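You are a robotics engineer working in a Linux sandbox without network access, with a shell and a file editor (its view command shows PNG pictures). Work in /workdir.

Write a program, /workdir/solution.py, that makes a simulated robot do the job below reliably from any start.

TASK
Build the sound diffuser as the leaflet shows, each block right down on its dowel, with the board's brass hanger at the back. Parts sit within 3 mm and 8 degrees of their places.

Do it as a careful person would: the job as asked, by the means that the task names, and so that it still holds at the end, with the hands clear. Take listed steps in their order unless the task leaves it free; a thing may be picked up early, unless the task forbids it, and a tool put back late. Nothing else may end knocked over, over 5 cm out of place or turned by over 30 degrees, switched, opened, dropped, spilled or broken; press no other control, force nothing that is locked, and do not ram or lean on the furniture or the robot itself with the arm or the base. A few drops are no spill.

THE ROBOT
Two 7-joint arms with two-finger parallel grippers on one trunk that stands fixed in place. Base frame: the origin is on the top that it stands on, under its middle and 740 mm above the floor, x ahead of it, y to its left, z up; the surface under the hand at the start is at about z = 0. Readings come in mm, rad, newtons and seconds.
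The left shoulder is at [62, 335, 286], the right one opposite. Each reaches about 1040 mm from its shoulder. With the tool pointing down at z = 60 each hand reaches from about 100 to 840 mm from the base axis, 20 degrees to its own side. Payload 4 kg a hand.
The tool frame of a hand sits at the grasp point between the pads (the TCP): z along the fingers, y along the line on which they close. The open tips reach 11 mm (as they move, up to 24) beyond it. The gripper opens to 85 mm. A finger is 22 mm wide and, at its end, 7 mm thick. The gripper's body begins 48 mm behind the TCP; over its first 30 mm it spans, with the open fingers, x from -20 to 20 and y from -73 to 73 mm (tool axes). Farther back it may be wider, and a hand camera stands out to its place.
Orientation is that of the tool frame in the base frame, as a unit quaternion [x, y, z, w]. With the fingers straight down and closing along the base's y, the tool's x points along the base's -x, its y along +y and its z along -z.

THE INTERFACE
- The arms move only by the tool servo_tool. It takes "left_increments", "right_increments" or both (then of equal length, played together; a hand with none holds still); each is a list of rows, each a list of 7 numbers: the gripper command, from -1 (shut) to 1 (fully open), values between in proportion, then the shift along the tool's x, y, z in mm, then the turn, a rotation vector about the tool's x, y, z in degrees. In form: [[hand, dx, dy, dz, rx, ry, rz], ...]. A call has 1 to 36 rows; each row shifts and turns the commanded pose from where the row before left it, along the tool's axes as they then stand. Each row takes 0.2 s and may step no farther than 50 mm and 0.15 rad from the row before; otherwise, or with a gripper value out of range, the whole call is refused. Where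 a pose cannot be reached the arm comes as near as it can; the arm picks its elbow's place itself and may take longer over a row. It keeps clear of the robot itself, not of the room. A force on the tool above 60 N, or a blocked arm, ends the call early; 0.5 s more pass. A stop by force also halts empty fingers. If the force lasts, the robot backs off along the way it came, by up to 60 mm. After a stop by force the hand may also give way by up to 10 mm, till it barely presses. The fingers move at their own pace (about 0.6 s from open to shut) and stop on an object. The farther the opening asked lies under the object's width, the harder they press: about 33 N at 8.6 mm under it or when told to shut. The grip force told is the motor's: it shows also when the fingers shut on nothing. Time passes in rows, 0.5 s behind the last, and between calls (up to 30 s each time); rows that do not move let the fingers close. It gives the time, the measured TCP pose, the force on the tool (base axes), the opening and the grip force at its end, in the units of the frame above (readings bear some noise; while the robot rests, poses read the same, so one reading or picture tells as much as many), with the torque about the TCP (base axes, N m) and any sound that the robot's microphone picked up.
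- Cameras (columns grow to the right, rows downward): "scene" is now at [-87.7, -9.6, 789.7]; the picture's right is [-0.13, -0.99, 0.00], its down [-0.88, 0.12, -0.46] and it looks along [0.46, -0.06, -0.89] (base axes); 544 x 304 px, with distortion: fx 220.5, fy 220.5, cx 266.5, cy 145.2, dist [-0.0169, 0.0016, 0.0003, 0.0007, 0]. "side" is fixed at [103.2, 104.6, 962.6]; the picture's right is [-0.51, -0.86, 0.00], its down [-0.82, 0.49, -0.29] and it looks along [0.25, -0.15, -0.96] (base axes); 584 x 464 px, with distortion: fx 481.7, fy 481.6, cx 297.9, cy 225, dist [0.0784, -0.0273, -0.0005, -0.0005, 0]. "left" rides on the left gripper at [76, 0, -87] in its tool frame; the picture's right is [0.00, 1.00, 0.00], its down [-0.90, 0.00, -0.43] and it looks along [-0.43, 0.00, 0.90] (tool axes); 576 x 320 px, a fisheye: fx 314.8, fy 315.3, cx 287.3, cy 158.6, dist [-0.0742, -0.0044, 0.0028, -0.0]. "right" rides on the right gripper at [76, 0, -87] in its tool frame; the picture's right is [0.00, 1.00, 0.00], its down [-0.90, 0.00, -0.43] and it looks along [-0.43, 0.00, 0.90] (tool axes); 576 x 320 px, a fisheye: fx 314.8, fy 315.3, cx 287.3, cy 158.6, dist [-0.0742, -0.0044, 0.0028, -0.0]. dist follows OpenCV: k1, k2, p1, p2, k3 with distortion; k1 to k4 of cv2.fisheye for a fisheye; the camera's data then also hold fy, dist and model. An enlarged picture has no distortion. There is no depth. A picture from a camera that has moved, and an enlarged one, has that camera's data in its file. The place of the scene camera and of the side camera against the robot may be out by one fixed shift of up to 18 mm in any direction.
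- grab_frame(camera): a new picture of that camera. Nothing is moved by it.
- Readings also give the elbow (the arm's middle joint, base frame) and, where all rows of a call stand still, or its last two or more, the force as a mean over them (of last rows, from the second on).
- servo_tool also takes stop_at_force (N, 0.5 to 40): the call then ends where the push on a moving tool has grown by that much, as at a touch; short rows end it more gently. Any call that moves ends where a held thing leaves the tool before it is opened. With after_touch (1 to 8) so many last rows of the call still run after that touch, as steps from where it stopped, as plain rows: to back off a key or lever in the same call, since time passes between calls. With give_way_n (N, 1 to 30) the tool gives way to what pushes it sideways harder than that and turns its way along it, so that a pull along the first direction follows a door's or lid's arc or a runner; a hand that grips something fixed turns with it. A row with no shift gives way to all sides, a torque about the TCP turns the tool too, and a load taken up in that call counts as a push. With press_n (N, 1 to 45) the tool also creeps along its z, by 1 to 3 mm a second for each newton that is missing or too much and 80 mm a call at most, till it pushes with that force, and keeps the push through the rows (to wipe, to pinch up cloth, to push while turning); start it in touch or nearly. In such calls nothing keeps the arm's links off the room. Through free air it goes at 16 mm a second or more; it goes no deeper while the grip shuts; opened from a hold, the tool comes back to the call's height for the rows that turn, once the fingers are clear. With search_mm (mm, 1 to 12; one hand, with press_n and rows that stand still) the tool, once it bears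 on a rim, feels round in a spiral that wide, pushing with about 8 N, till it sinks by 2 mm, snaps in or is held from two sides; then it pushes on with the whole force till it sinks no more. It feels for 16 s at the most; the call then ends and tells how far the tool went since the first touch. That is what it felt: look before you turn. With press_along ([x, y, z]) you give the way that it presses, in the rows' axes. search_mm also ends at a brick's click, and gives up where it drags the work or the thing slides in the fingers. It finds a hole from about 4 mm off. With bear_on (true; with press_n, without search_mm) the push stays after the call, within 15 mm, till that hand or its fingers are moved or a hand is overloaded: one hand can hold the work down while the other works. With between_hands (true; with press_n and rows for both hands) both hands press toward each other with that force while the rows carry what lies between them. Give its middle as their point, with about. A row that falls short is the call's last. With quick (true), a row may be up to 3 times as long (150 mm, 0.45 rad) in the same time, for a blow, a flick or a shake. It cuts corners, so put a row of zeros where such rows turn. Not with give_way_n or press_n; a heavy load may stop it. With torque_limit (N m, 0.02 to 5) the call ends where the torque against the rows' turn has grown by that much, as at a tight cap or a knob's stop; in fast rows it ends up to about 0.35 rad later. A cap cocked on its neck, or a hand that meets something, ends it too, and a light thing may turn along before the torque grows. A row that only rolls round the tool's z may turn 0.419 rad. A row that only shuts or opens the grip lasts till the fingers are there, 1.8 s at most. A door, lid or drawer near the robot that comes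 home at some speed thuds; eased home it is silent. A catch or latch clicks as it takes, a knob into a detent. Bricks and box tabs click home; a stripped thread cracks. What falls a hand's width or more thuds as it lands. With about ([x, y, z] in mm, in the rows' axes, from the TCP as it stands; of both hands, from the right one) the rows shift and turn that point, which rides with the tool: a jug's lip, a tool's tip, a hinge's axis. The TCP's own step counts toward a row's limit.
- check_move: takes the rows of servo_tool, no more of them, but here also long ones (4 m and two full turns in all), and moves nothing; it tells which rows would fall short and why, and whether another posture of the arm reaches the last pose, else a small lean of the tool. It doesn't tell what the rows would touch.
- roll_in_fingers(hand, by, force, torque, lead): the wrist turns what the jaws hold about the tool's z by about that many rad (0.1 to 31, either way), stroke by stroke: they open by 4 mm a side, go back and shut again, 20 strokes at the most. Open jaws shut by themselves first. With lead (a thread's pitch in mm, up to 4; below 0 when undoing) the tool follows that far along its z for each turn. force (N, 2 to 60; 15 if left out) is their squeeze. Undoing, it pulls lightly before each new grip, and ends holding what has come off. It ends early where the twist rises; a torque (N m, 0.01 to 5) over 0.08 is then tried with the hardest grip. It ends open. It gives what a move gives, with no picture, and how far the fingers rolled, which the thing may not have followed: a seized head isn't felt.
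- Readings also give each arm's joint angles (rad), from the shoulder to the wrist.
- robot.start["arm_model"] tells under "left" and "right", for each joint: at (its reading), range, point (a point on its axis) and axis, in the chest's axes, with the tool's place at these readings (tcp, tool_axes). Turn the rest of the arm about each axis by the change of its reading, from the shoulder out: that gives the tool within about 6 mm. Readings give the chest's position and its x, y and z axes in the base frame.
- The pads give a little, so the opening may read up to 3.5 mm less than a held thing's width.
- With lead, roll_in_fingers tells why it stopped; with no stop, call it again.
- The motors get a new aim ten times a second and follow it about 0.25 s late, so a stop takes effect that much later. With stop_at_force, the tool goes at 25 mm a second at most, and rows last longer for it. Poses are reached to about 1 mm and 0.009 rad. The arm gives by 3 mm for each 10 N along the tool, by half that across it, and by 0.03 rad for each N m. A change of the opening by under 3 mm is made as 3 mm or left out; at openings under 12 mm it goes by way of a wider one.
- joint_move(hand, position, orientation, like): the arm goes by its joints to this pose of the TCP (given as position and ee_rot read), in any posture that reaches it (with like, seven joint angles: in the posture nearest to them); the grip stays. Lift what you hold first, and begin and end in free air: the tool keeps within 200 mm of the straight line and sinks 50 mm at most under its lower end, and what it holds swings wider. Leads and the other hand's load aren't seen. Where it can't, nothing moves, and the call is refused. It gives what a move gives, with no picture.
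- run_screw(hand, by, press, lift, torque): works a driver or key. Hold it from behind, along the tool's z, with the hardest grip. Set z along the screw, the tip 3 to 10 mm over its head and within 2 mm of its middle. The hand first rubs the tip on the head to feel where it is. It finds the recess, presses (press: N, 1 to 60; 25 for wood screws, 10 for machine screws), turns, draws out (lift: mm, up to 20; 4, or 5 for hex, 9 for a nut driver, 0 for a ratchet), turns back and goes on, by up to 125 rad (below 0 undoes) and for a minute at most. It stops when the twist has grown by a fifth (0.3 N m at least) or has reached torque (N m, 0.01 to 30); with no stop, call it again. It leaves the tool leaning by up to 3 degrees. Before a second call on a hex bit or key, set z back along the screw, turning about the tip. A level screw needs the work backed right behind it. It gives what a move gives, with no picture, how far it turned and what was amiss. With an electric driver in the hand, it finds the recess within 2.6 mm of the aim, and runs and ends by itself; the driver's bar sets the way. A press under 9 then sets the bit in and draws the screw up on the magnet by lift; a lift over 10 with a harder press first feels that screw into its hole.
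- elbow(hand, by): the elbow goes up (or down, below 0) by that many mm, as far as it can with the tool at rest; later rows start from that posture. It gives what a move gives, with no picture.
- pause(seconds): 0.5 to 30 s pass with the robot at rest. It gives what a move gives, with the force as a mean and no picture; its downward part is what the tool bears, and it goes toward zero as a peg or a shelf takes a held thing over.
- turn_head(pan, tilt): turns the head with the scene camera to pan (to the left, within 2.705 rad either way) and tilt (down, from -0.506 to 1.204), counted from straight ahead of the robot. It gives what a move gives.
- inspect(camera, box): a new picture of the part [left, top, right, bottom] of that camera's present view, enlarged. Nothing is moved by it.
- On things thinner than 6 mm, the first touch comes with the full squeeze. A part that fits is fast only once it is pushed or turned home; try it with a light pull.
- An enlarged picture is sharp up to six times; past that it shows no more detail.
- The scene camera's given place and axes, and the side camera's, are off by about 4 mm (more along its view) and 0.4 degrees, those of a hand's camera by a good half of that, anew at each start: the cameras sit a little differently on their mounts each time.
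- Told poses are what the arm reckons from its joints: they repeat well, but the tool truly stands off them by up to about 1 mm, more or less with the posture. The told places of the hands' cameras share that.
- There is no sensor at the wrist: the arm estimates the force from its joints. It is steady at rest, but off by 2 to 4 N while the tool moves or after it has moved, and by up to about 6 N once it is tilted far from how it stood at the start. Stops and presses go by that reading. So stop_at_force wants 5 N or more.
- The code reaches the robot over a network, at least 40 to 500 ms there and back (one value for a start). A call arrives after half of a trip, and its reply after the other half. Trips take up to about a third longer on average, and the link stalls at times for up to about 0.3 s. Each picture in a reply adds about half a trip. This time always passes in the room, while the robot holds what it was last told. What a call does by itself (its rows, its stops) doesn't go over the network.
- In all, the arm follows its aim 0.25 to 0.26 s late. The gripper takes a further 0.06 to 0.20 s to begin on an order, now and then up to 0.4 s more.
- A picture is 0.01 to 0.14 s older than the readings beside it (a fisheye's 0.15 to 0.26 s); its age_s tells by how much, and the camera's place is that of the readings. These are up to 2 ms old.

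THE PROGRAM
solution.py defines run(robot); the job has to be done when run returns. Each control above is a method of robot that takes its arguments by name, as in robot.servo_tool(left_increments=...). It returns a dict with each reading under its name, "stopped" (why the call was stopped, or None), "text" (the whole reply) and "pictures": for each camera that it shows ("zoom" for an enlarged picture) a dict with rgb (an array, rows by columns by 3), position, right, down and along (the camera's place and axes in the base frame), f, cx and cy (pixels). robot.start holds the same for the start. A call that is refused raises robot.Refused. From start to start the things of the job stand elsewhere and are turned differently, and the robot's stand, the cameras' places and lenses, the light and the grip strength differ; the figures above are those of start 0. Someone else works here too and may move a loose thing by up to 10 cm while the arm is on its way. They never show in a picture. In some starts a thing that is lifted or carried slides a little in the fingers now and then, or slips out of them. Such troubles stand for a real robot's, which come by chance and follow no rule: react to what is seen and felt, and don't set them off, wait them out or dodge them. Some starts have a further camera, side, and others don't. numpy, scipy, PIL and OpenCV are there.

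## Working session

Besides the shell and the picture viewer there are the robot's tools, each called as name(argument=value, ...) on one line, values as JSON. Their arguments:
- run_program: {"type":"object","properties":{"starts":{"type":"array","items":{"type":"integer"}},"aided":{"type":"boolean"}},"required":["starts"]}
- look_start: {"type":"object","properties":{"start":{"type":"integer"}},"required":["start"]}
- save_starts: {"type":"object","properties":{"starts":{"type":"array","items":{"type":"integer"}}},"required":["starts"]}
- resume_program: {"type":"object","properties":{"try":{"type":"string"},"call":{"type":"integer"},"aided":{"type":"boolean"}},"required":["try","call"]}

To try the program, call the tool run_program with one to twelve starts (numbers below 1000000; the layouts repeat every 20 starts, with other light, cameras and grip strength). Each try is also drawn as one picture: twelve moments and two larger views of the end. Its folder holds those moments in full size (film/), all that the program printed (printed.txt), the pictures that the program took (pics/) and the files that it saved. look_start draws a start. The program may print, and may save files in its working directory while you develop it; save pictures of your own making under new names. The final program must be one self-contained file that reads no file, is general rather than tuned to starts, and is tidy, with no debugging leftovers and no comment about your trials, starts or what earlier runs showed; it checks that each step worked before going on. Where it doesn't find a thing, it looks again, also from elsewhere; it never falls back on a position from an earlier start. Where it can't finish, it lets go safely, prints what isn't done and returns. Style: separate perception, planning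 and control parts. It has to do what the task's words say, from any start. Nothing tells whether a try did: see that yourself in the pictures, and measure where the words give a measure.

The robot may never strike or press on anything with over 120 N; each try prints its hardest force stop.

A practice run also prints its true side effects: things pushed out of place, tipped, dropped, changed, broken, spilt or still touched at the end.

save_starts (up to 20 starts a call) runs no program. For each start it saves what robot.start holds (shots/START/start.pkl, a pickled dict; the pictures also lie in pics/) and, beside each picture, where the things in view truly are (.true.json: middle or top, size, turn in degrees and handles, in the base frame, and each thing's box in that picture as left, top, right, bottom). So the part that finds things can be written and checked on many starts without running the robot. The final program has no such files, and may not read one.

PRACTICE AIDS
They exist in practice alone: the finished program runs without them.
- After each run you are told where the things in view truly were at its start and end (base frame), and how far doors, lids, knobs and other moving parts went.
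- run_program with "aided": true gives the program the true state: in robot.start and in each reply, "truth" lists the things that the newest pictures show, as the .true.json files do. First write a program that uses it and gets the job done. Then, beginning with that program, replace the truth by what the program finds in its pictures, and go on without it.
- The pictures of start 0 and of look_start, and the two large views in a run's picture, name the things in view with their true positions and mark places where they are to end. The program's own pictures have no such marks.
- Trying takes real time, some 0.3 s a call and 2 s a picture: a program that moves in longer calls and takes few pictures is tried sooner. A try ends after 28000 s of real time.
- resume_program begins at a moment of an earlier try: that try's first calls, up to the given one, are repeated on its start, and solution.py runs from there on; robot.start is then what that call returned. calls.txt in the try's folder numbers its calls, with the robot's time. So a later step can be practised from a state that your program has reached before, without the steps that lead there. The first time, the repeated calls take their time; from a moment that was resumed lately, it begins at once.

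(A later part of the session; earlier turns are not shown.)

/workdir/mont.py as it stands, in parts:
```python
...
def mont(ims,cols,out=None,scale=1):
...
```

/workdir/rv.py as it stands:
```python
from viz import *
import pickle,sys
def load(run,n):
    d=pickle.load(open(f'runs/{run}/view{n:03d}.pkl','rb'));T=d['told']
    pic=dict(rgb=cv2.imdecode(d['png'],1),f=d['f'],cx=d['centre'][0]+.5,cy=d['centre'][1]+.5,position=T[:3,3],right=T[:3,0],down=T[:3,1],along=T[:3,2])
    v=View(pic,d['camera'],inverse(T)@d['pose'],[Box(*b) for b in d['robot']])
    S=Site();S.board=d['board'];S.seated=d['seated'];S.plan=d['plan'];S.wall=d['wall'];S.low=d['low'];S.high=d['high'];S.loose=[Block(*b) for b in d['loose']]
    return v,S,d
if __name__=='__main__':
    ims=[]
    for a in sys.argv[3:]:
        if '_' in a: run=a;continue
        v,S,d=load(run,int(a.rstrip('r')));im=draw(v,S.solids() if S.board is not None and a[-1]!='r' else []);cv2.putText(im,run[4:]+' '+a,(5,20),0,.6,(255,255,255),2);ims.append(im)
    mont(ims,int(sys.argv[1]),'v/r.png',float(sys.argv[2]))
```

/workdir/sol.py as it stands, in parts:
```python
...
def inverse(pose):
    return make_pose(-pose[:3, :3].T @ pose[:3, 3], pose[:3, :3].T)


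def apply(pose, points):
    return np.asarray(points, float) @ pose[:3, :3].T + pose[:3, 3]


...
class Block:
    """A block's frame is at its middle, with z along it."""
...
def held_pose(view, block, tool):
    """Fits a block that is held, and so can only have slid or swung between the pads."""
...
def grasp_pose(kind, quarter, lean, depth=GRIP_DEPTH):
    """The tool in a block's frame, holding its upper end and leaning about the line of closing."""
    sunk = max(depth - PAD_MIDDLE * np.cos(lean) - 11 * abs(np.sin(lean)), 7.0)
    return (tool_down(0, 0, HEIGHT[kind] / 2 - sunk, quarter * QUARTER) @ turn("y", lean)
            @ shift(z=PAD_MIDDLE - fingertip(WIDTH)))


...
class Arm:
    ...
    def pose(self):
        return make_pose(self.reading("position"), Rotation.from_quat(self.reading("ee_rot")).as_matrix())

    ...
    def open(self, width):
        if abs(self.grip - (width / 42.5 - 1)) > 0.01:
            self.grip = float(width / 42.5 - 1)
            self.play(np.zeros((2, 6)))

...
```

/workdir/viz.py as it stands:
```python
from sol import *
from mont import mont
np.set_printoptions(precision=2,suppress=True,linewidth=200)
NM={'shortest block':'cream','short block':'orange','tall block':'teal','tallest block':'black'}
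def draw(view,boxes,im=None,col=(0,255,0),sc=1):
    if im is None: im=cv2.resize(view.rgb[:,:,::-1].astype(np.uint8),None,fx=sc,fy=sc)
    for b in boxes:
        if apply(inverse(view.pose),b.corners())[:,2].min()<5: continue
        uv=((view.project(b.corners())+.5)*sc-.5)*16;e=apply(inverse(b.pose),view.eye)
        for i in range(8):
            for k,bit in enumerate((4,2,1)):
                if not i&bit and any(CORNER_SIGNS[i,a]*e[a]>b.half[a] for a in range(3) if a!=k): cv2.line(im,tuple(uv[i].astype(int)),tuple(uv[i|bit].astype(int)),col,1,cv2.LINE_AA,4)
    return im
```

View /workdir/v/r.png

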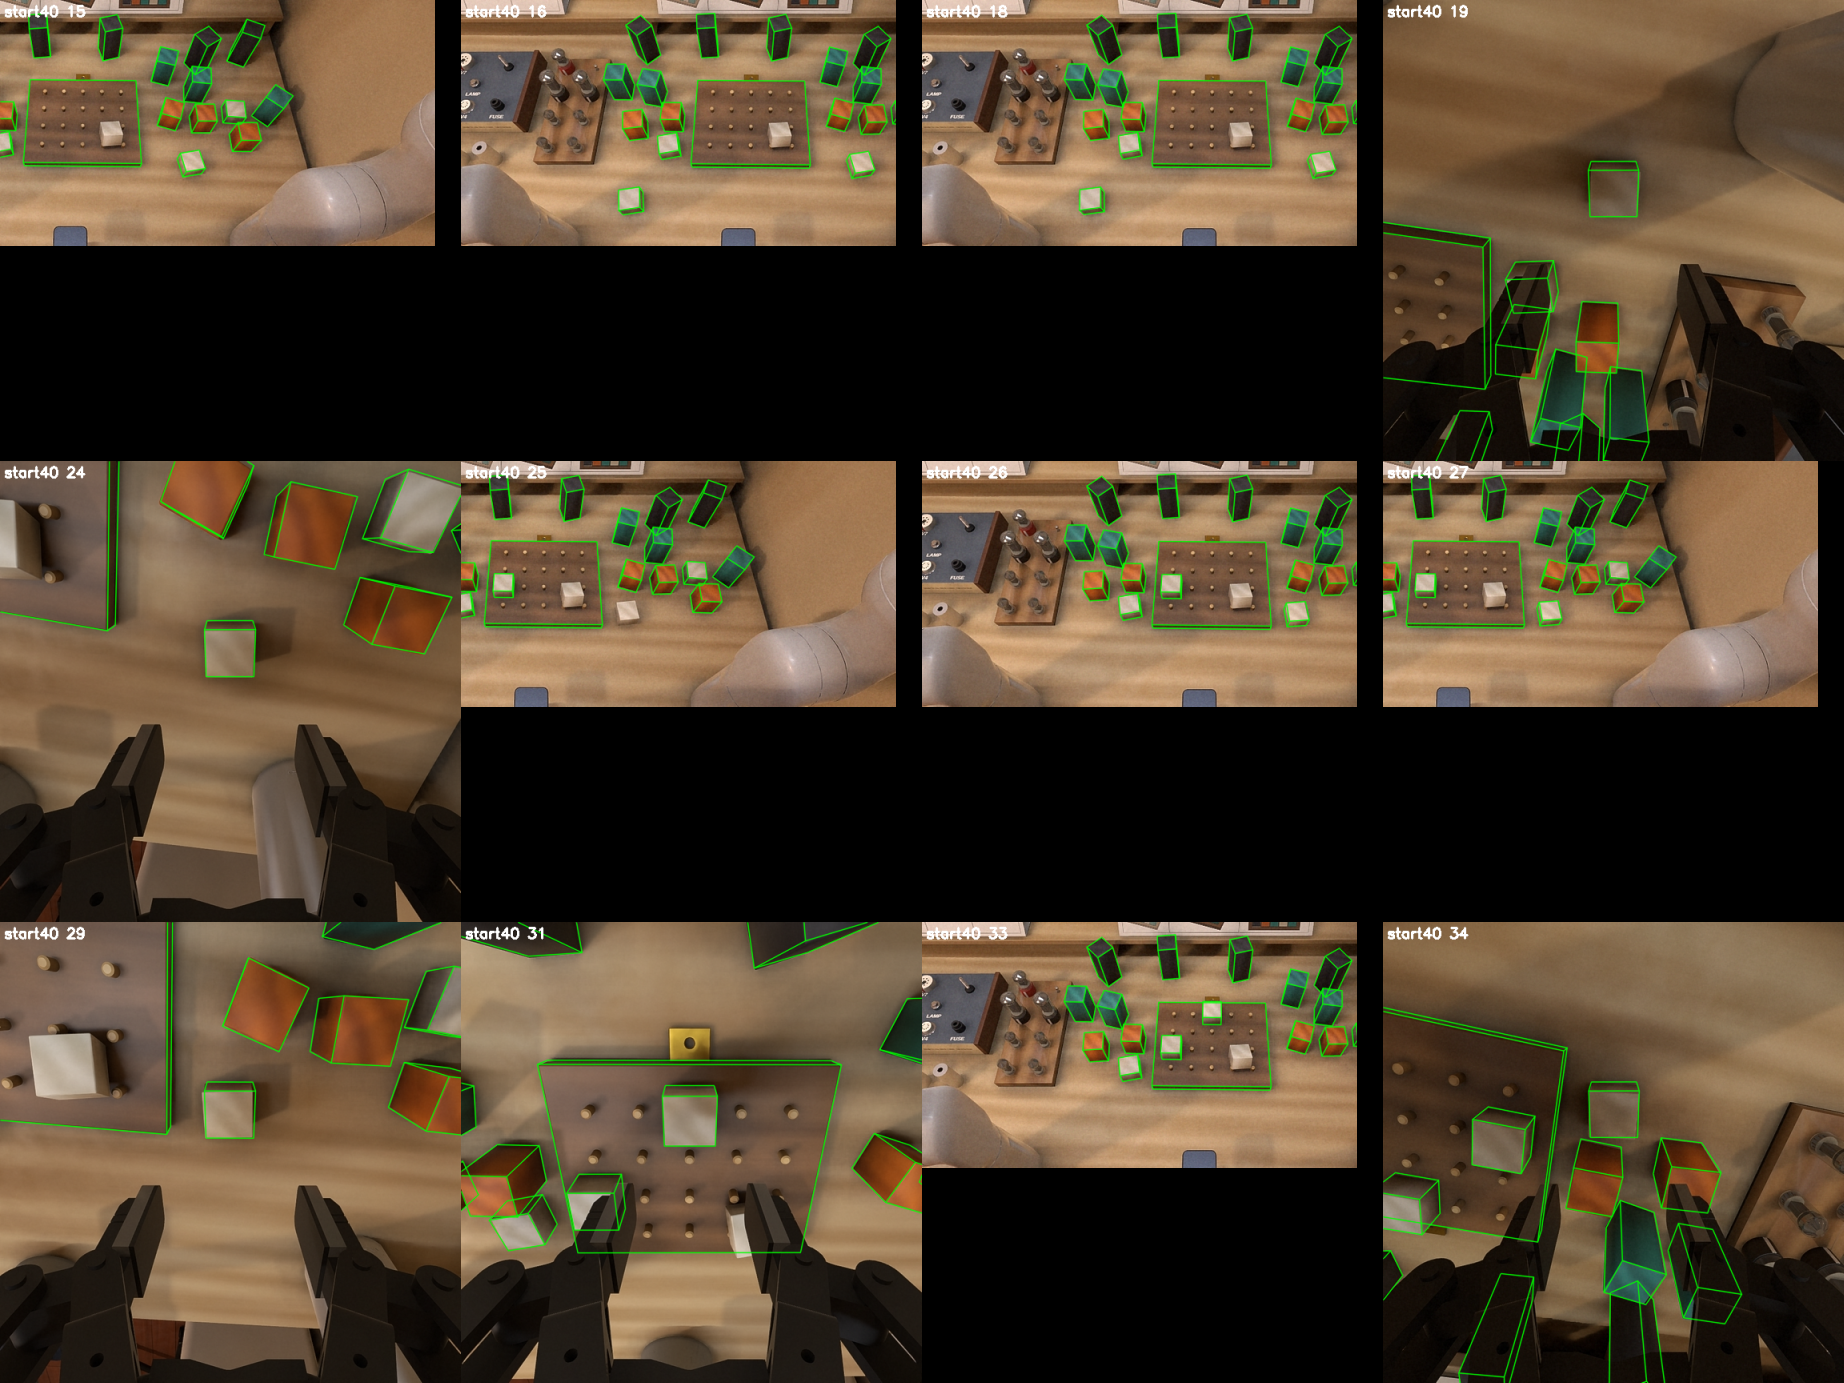

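```bash
cd /workdir && cat > seg.py <<'E'
import sys,re
for a in sys.argv[1:]:
    if '_' in a: S=open(f'runs/{a}/log.txt').read().split('NEXT');continue
    for l in ('NEXT'+S[int(a)+1]).split('\n'):
        if l and 'loose' not in l: print(re.sub(r'\s+',' ',l.replace('stop_at_force','G').replace('the force on the tool changed by as much as was asked','TOUCH').split('; the comm')[0].replace('stopped in row','row').replace(' hand)',')'))[:170])
E
python seg.py 009_start47 1 2 009_start51 10 13; python - <<'E'
import re,glob,numpy as np
np.set_printoptions(precision=1,suppress=True)
for f in sorted(glob.glob('runs/009*/log.txt')):
  for seg in open(f).read().split('NEXT')[1:]:
    if seg.count('held m')==2:
        P=[np.array(x.split(),float) for x in re.findall(r'(?:servo|joint) \w \[(.*?)\]',seg[seg.index('held m'):])]
        print(f[9:16],seg[:18],*[p-P[-2] for p in P[:-2]])
E
```

```text
NEXT ('cream', 'left', array([147.2, 87.2]), (2, 0), 'cost 1.5 lean 10', 56.0)
 #39 94s joint l [149.3 87.3 165.3] F [-1.8 -2.3 2.4] w 46.8 
 #40 96s servo l [149.7 87. 165.3] F [-2. -2.2 2. ] w 56.0 
 #41 look left pic 17
 #42 103s servo l [148.5 86.7 34.5] F [-3.6 0.3 4. ] w 56.0 G 
 #43 104s servo l [148.6 86.6 34.7] F [-3.6 0.3 4.3] w 0.0 
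 #44 106s servo l [148.7 86.6 34.7] F [-3.4 0.4 4.3] w 56.0 
!!! Setback the block is not in the fingers
 #45 108s servo l [148.9 85.9 165.6] F [-3.2 0.4 0.7] w 56.0 
 #46 112s joint l [370.6 409.6 419.9] F [-2.2 -0.4 -1.1] w 56.0 
 #47 look scene pic 18
 #48 look scene pic 19
NEXT ('cream', 'left', array([ 247.5, -243.3]), (3, 3), 'cost 3.9 lean 0', 56.0)
 #49 120s joint l [ 247.5 -243.9 165.4] F [-1.9 -0.3 0.5] w 56.0 
 #50 look left pic 20
 #51 127s servo l [ 246.2 -241.6 32.3] F [-2.7 -2.5 1.2] w 56.0 G 
 #52 129s servo l [ 246.3 -241.6 32.7] F [-2.8 -2.6 1.7] w 38.1 
 #53 131s servo l [ 246.2 -242.4 153.9] F [-0.2 -2. 0.3] w 38.1 
 #54 134s joint l [ 305.5 -122. 153.8] F [-2.9 -1.9 0.8] w 38.1 
 #55 look left pic 21
 held m0.74 [-0.7 -0.2 0. -0. -0. 0. ]
 board m0.81 [361.9 -78.8 0. 4.7]
 #56 140s servo l [ 305.5 -124. 61.6] F [-1. 0.9 2. ] w 38.1 G row 6 (left): TOUCH
 #57 look left pic 22
 held m0.79 [-0.5 0.4 0.5 -0. 0.4 -0. ]
 board m0.77 [362. -78.9 0. 4.8]
 #58 141s servo l [ 305.6 -124.1 67.8] F [-1.5 0.6 -1.9] w 38.1 
 #59 143s servo l [ 306. -124.2 60.8] F [-3.2 -0.1 2.2] w 38.1 G row 2 (left): TOUCH
 #60 156s servo l [ 296.9 -122.4 50.6] F [-0.4 0.2 10.6] w 38.1 search_mm the left tool went since the first touch: [-9.2, 1.7, -0.3]
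 #61 158s servo l [ 297. -122.5 50.6] F [-1.1 -0.1 1.2] w 46.8 
 #62 160s servo l [ 294.8 -120.5 160. ] F [-2.6 -1.8 -0.7] w 46.8 
 #63 look left pic 23
 board m0.80 [354.8 -79.1 0. 3.1]
NEXT ('teal', 'left', array([364.1, 29.5]), (2, 1), 'cost 0.2 lean 0', 56.0)
 #149 346s joint l [363.8 29.5 165. ] F [-0.6 -1.6 0.1] w 46.8 
 #150 348s servo l [363.7 29.6 164.8] F [-0.4 -1.5 -0.1] w 55.7 
 #151 look left pic 45
 #152 353s servo l [363.5 29.4 83.2] F [-0.7 -0.3 1. ] w 55.7 G 
 #153 354s servo l [363.5 29.4 83. ] F [-0.6 -0.4 1.4] w 37.9 
 #154 356s servo l [363.3 29.3 204.7] F [ 0.8 -0.1 -0.9] w 37.9 
 #155 358s joint l [312.7 -97. 204.2] F [-0.7 0.4 0.3] w 37.9 
 #156 look left pic 46
 held m0.87 [-0.2 -0.3 -0. -0. 0.7 -0. ]
 board m0.76 [ 334.3 -136.2 0. 2. ]
 #157 363s servo l [314. -97.6 130.9] F [0.1 0.2 1.5] w 37.9 G row 5 (left): TOUCH
 #158 look left pic 47
 held m0.85 [ 0.1 0.2 0. 0. -0. -0. ]
 board m0.74 [ 334.4 -136.1 0. 2. ]
 #159 365s servo l [314.2 -97.3 136.6] F [ 0.4 -0.2 -0.6] w 37.9 
 #160 368s servo l [313.9 -96.8 111.2] F [-0.8 -0.3 -1.5] w 37.9 G row 3 (left): TOUCH
 #161 386s servo l [307.9 -97.6 101.1] F [7.7 5.6 5.8] w 37.9 search_mm the left tool went since the first touch: [-5.8, -0.6, 0.0]
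 #162 387s servo l [308.2 -97.5 101.1] F [ 0.4 0.2 -0.6] w 46.8 
 #163 389s servo l [302.6 -99.5 160.9] F [-0.2 -0.2 -1.1] w 46.8 
 #164 look left pic 48
 board m0.75 [ 332.3 -136.1 0. 2.4]
NEXT ('teal', 'right', array([ 381.3, -432.3]), (0, 3), 'cost 4.5 lean 0', 47.0)
 #196 455s joint r [ 381. -432.4 165.2] F [ 0.2 1.8 -1.6] w 46.8 
 #197 look right pic 57
 #198 460s servo r [ 381.7 -431.1 82.9] F [-0.8 1.7 0.6] w 46.8 G 
 #199 462s servo r [ 381.6 -431.1 82.9] F [-0.8 1.6 0.7] w 37.9 
 #200 464s servo r [ 381.8 -431.3 204.4] F [-1.1 1.4 -1.8] w 37.9 
 #201 467s joint r [ 394.4 -172.9 203.5] F [-0.5 -0.8 -1.5] w 37.9 
 #202 look right pic 58
 held m0.84 [-0. 0. 0. 0. 0.3 -0. ]
 board m0.75 [ 333. -136.3 0. 2.3]
 #203 472s servo r [ 394.7 -174.5 112.1] F [-1.1 2.6 0.2] w 37.9 G row 6 (right): TOUCH
 #204 look right pic 59
 held m0.75 [-1.3 -0. -0.1 0. -0. 0. ]
 board m0.74 [ 332.9 -135.7 0. 2.3]
 #205 474s servo r [ 394.9 -174.9 117.4] F [-1.8 0.3 -1.1] w 37.9 
 #206 476s servo r [ 394.4 -174.4 106.3] F [-0.6 2.2 1.4] w 37.9 G row 2 (right): TOUCH
 #207 493s servo r [ 395.6 -172.8 105.5] F [-4.9 0.7 4.5] w 37.9 search_mm the right tool went since the first touch: [1.1, 1.1, -0.3]
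 #208 look right pic 60
 held m0.71 [ -2.9 -0.8 -1.4 -0. -19.4 0. ]
 board m0.73 [ 332.6 -135.7 0. 2.3]
 #209 495s servo r [ 395.6 -173. 108.9] F [-3.8 0.7 -2.4] w 37.9 
 #210 497s servo r [ 394.8 -162.8 106.7] F [-2.2 2.7 -1.9] w 37.9 G row 5 (right): TOUCH
 #211 look right pic 61
 held m0.82 [-2.1 1. 4. -0. 7. -0. ]
 board m0.71 [ 333.8 -138.1 0. 1.7]
 #212 499s servo r [ 394.2 -163. 113.3] F [-0.7 3.7 -2.6] w 37.9 
 #213 500s servo r [ 395.2 -172.9 105.1] F [-2. 1.8 -1.3] w 37.9 G row 3 (right): TOUCH
 #214 502s servo r [ 395.8 -174. 105.2] F [-1.5 -1.4 -1.6] w 46.8 
 #215 504s servo r [ 394.3 -174.4 165.3] F [-0.4 0.2 -2.5] w 46.8 
 #216 look right pic 62
 board m0.75 [ 333.7 -138.4 0. 1.7]
start41  ('cream', 'right' [0. 0. 0.]
start41  ('orange', 'right [ 0.5  1.  11. ] [-0.2  1.1 16.5] [0. 0. 0.]
start41  ('teal', 'right', [ 0.3 -0.2 10.7] [ 0.5 -0.2 16.7] [0. 0. 0.]
start41  ('black', 'left', [  0.7   2.5 -45.4] [  1.1   3.3 -39.8] [ -1.8   2.  -46.5] [  0.7   0.3 -56.7] [  0.9   0.6 -56.7]
start42  ('cream', 'right' [   0.     0.1 -102. ] [  1.    0.9 -96. ] [  -0.9    1.1 -112.7] [  -1.     1.1 -112.8]
start43  ('orange', 'right [ 0.5  0.9 10.9] [ 0.6  1.  17. ] [0.  0.  0.1]
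start46  ('orange', 'right [ 0.2 -0.3 10.8] [ 0.7 -0.4 16.6] [ 0.  -0.1  0. ]
start46  ('orange', 'right [-0.3  3.9  0.4] [-0.7  3.7  6.1] [0.1 4.2 0.2] [ 0.   0.  -0.1]
start47  ('cream', 'left', [ 8.5 -1.5 11. ] [ 8.6 -1.6 17.2] [ 9.  -1.7 10.2] [-0.1  0.1  0. ]
start49  ('cream', 'left', [-0.8 -1.1 10.7] [-0.6 -1.1 16.9] [-0.8 -0.3  0.2]
start51  ('orange', 'right [-0.2 -0.1  0.1]
start51  ('teal', 'left',  [ 5.8 -0.1 29.8] [ 6.   0.2 35.5] [ 5.7  0.7 10.1] [-0.3 -0.1  0. ]
start51  ('teal', 'left',  [-0.3  0.7 10.2] [-0.1  1.4 17.1] [0. 0. 0.]
start51  ('teal', 'right', [ 1.   0.3 11. ] [ 1.3 -0.2 17.7] [-0.1  0.9  0.3]
start52  ('cream', 'left', [-0.4 -0.1  0.6] [-0.3  0.   6.7] [0.  0.  0.1]
start52  ('teal', 'right', [-0.1  1.7 28.9] [-0.2  1.5 35.7] [0.  0.  0.1]
start52  ('black', 'right' [ 0.9  0.  28.5] [ 0.2 -0.4 35.1] [0. 0. 0.]
```

```bash
cd /workdir && cat > t_held.py <<'E'
from rv import *
ims=[]
L=[('009_start51',n,'teal',0) for n in(58,59,60,61)]+[('009_start40',n,'cream',30) for n in(40,41,42,43)]
import re
for run,seg,k,l in(('009_start41',19,'black',0),('009_start46',9,'orange',-20)):
    S=open(f'runs/{run}/log.txt').read().split('NEXT')[seg+1]
    L+=[(run,int(n),k,l) for n in re.findall(r'pic (\d+)\n\s+held',S)]
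for run,n,k,lean in L:
    v,S,d=load(run,n);T=d['tools'][v.camera]
    b,h=max([(b,held_pose(v,b,T)) for b in [Block(k,T@inverse(grasp_pose(k,0,np.radians(l)))) for l in {lean,-lean}]],key=lambda x:x[1].match)
    e=inverse(b.pose)@h.pose;print(run,n,'%.2f'%h.match,e[:3,3],np.degrees(Rotation.from_matrix(e[:3,:3]).as_rotvec()),[(apply(inverse(b.pose),t['centre']),t['tilt']) for t in d['truth'] if np.linalg.norm(t['centre']-b.pose[:3,3])<20])
    im=draw(v,[h.box],sc=1.5);ims.append(im[260:760,220:640])
mont(ims,4,'v/r.png')
E
python t_held.py
```

```text
009_start51 58 0.84 [-0.1   0.08  0.18] [-0.   -0.31 -0.  ] []
009_start51 59 0.74 [-1.31  0.    0.57] [ 0.   -0.18 -0.  ] []
009_start51 60 0.71 [-4.35  0.97  1.98] [-0.   19.28 -0.  ] []
009_start51 61 0.82 [-7.12 -0.   -2.95] [-0.   12.63 -0.  ] []
009_start40 40 0.79 [-0.58 -0.14  0.43] [ 0.    0.52 -0.  ] []
009_start40 41 0.80 [0.73 0.   1.76] [ 0.   -3.29  0.  ] []
009_start40 42 0.73 [1.01 0.44 5.55] [-0.    0.08 -0.  ] []
009_start40 43 0.91 [ 0.18 -0.17  0.91] [  0.   -28.83   0.  ] []
009_start41 75 0.89 [-0.57  0.3   0.15] [-0. -0. -0.] [(array([ 0.44,  0.14, -0.5 ]), 0)]
009_start41 76 0.78 [-1.1   0.2   1.16] [0.   1.95 0.  ] [(array([ 0.35, -0.14, -0.4 ]), 1)]
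009_start46 50 0.86 [-0.11  0.63  0.68] [0. 0. 0.] [(array([ 0.97, -0.22,  0.3 ]), 0)]
009_start46 51 0.87 [0.11 0.22 0.35] [ 0.   -0.76  0.  ] [(array([ 1.13, -0.25,  0.3 ]), 0)]
```

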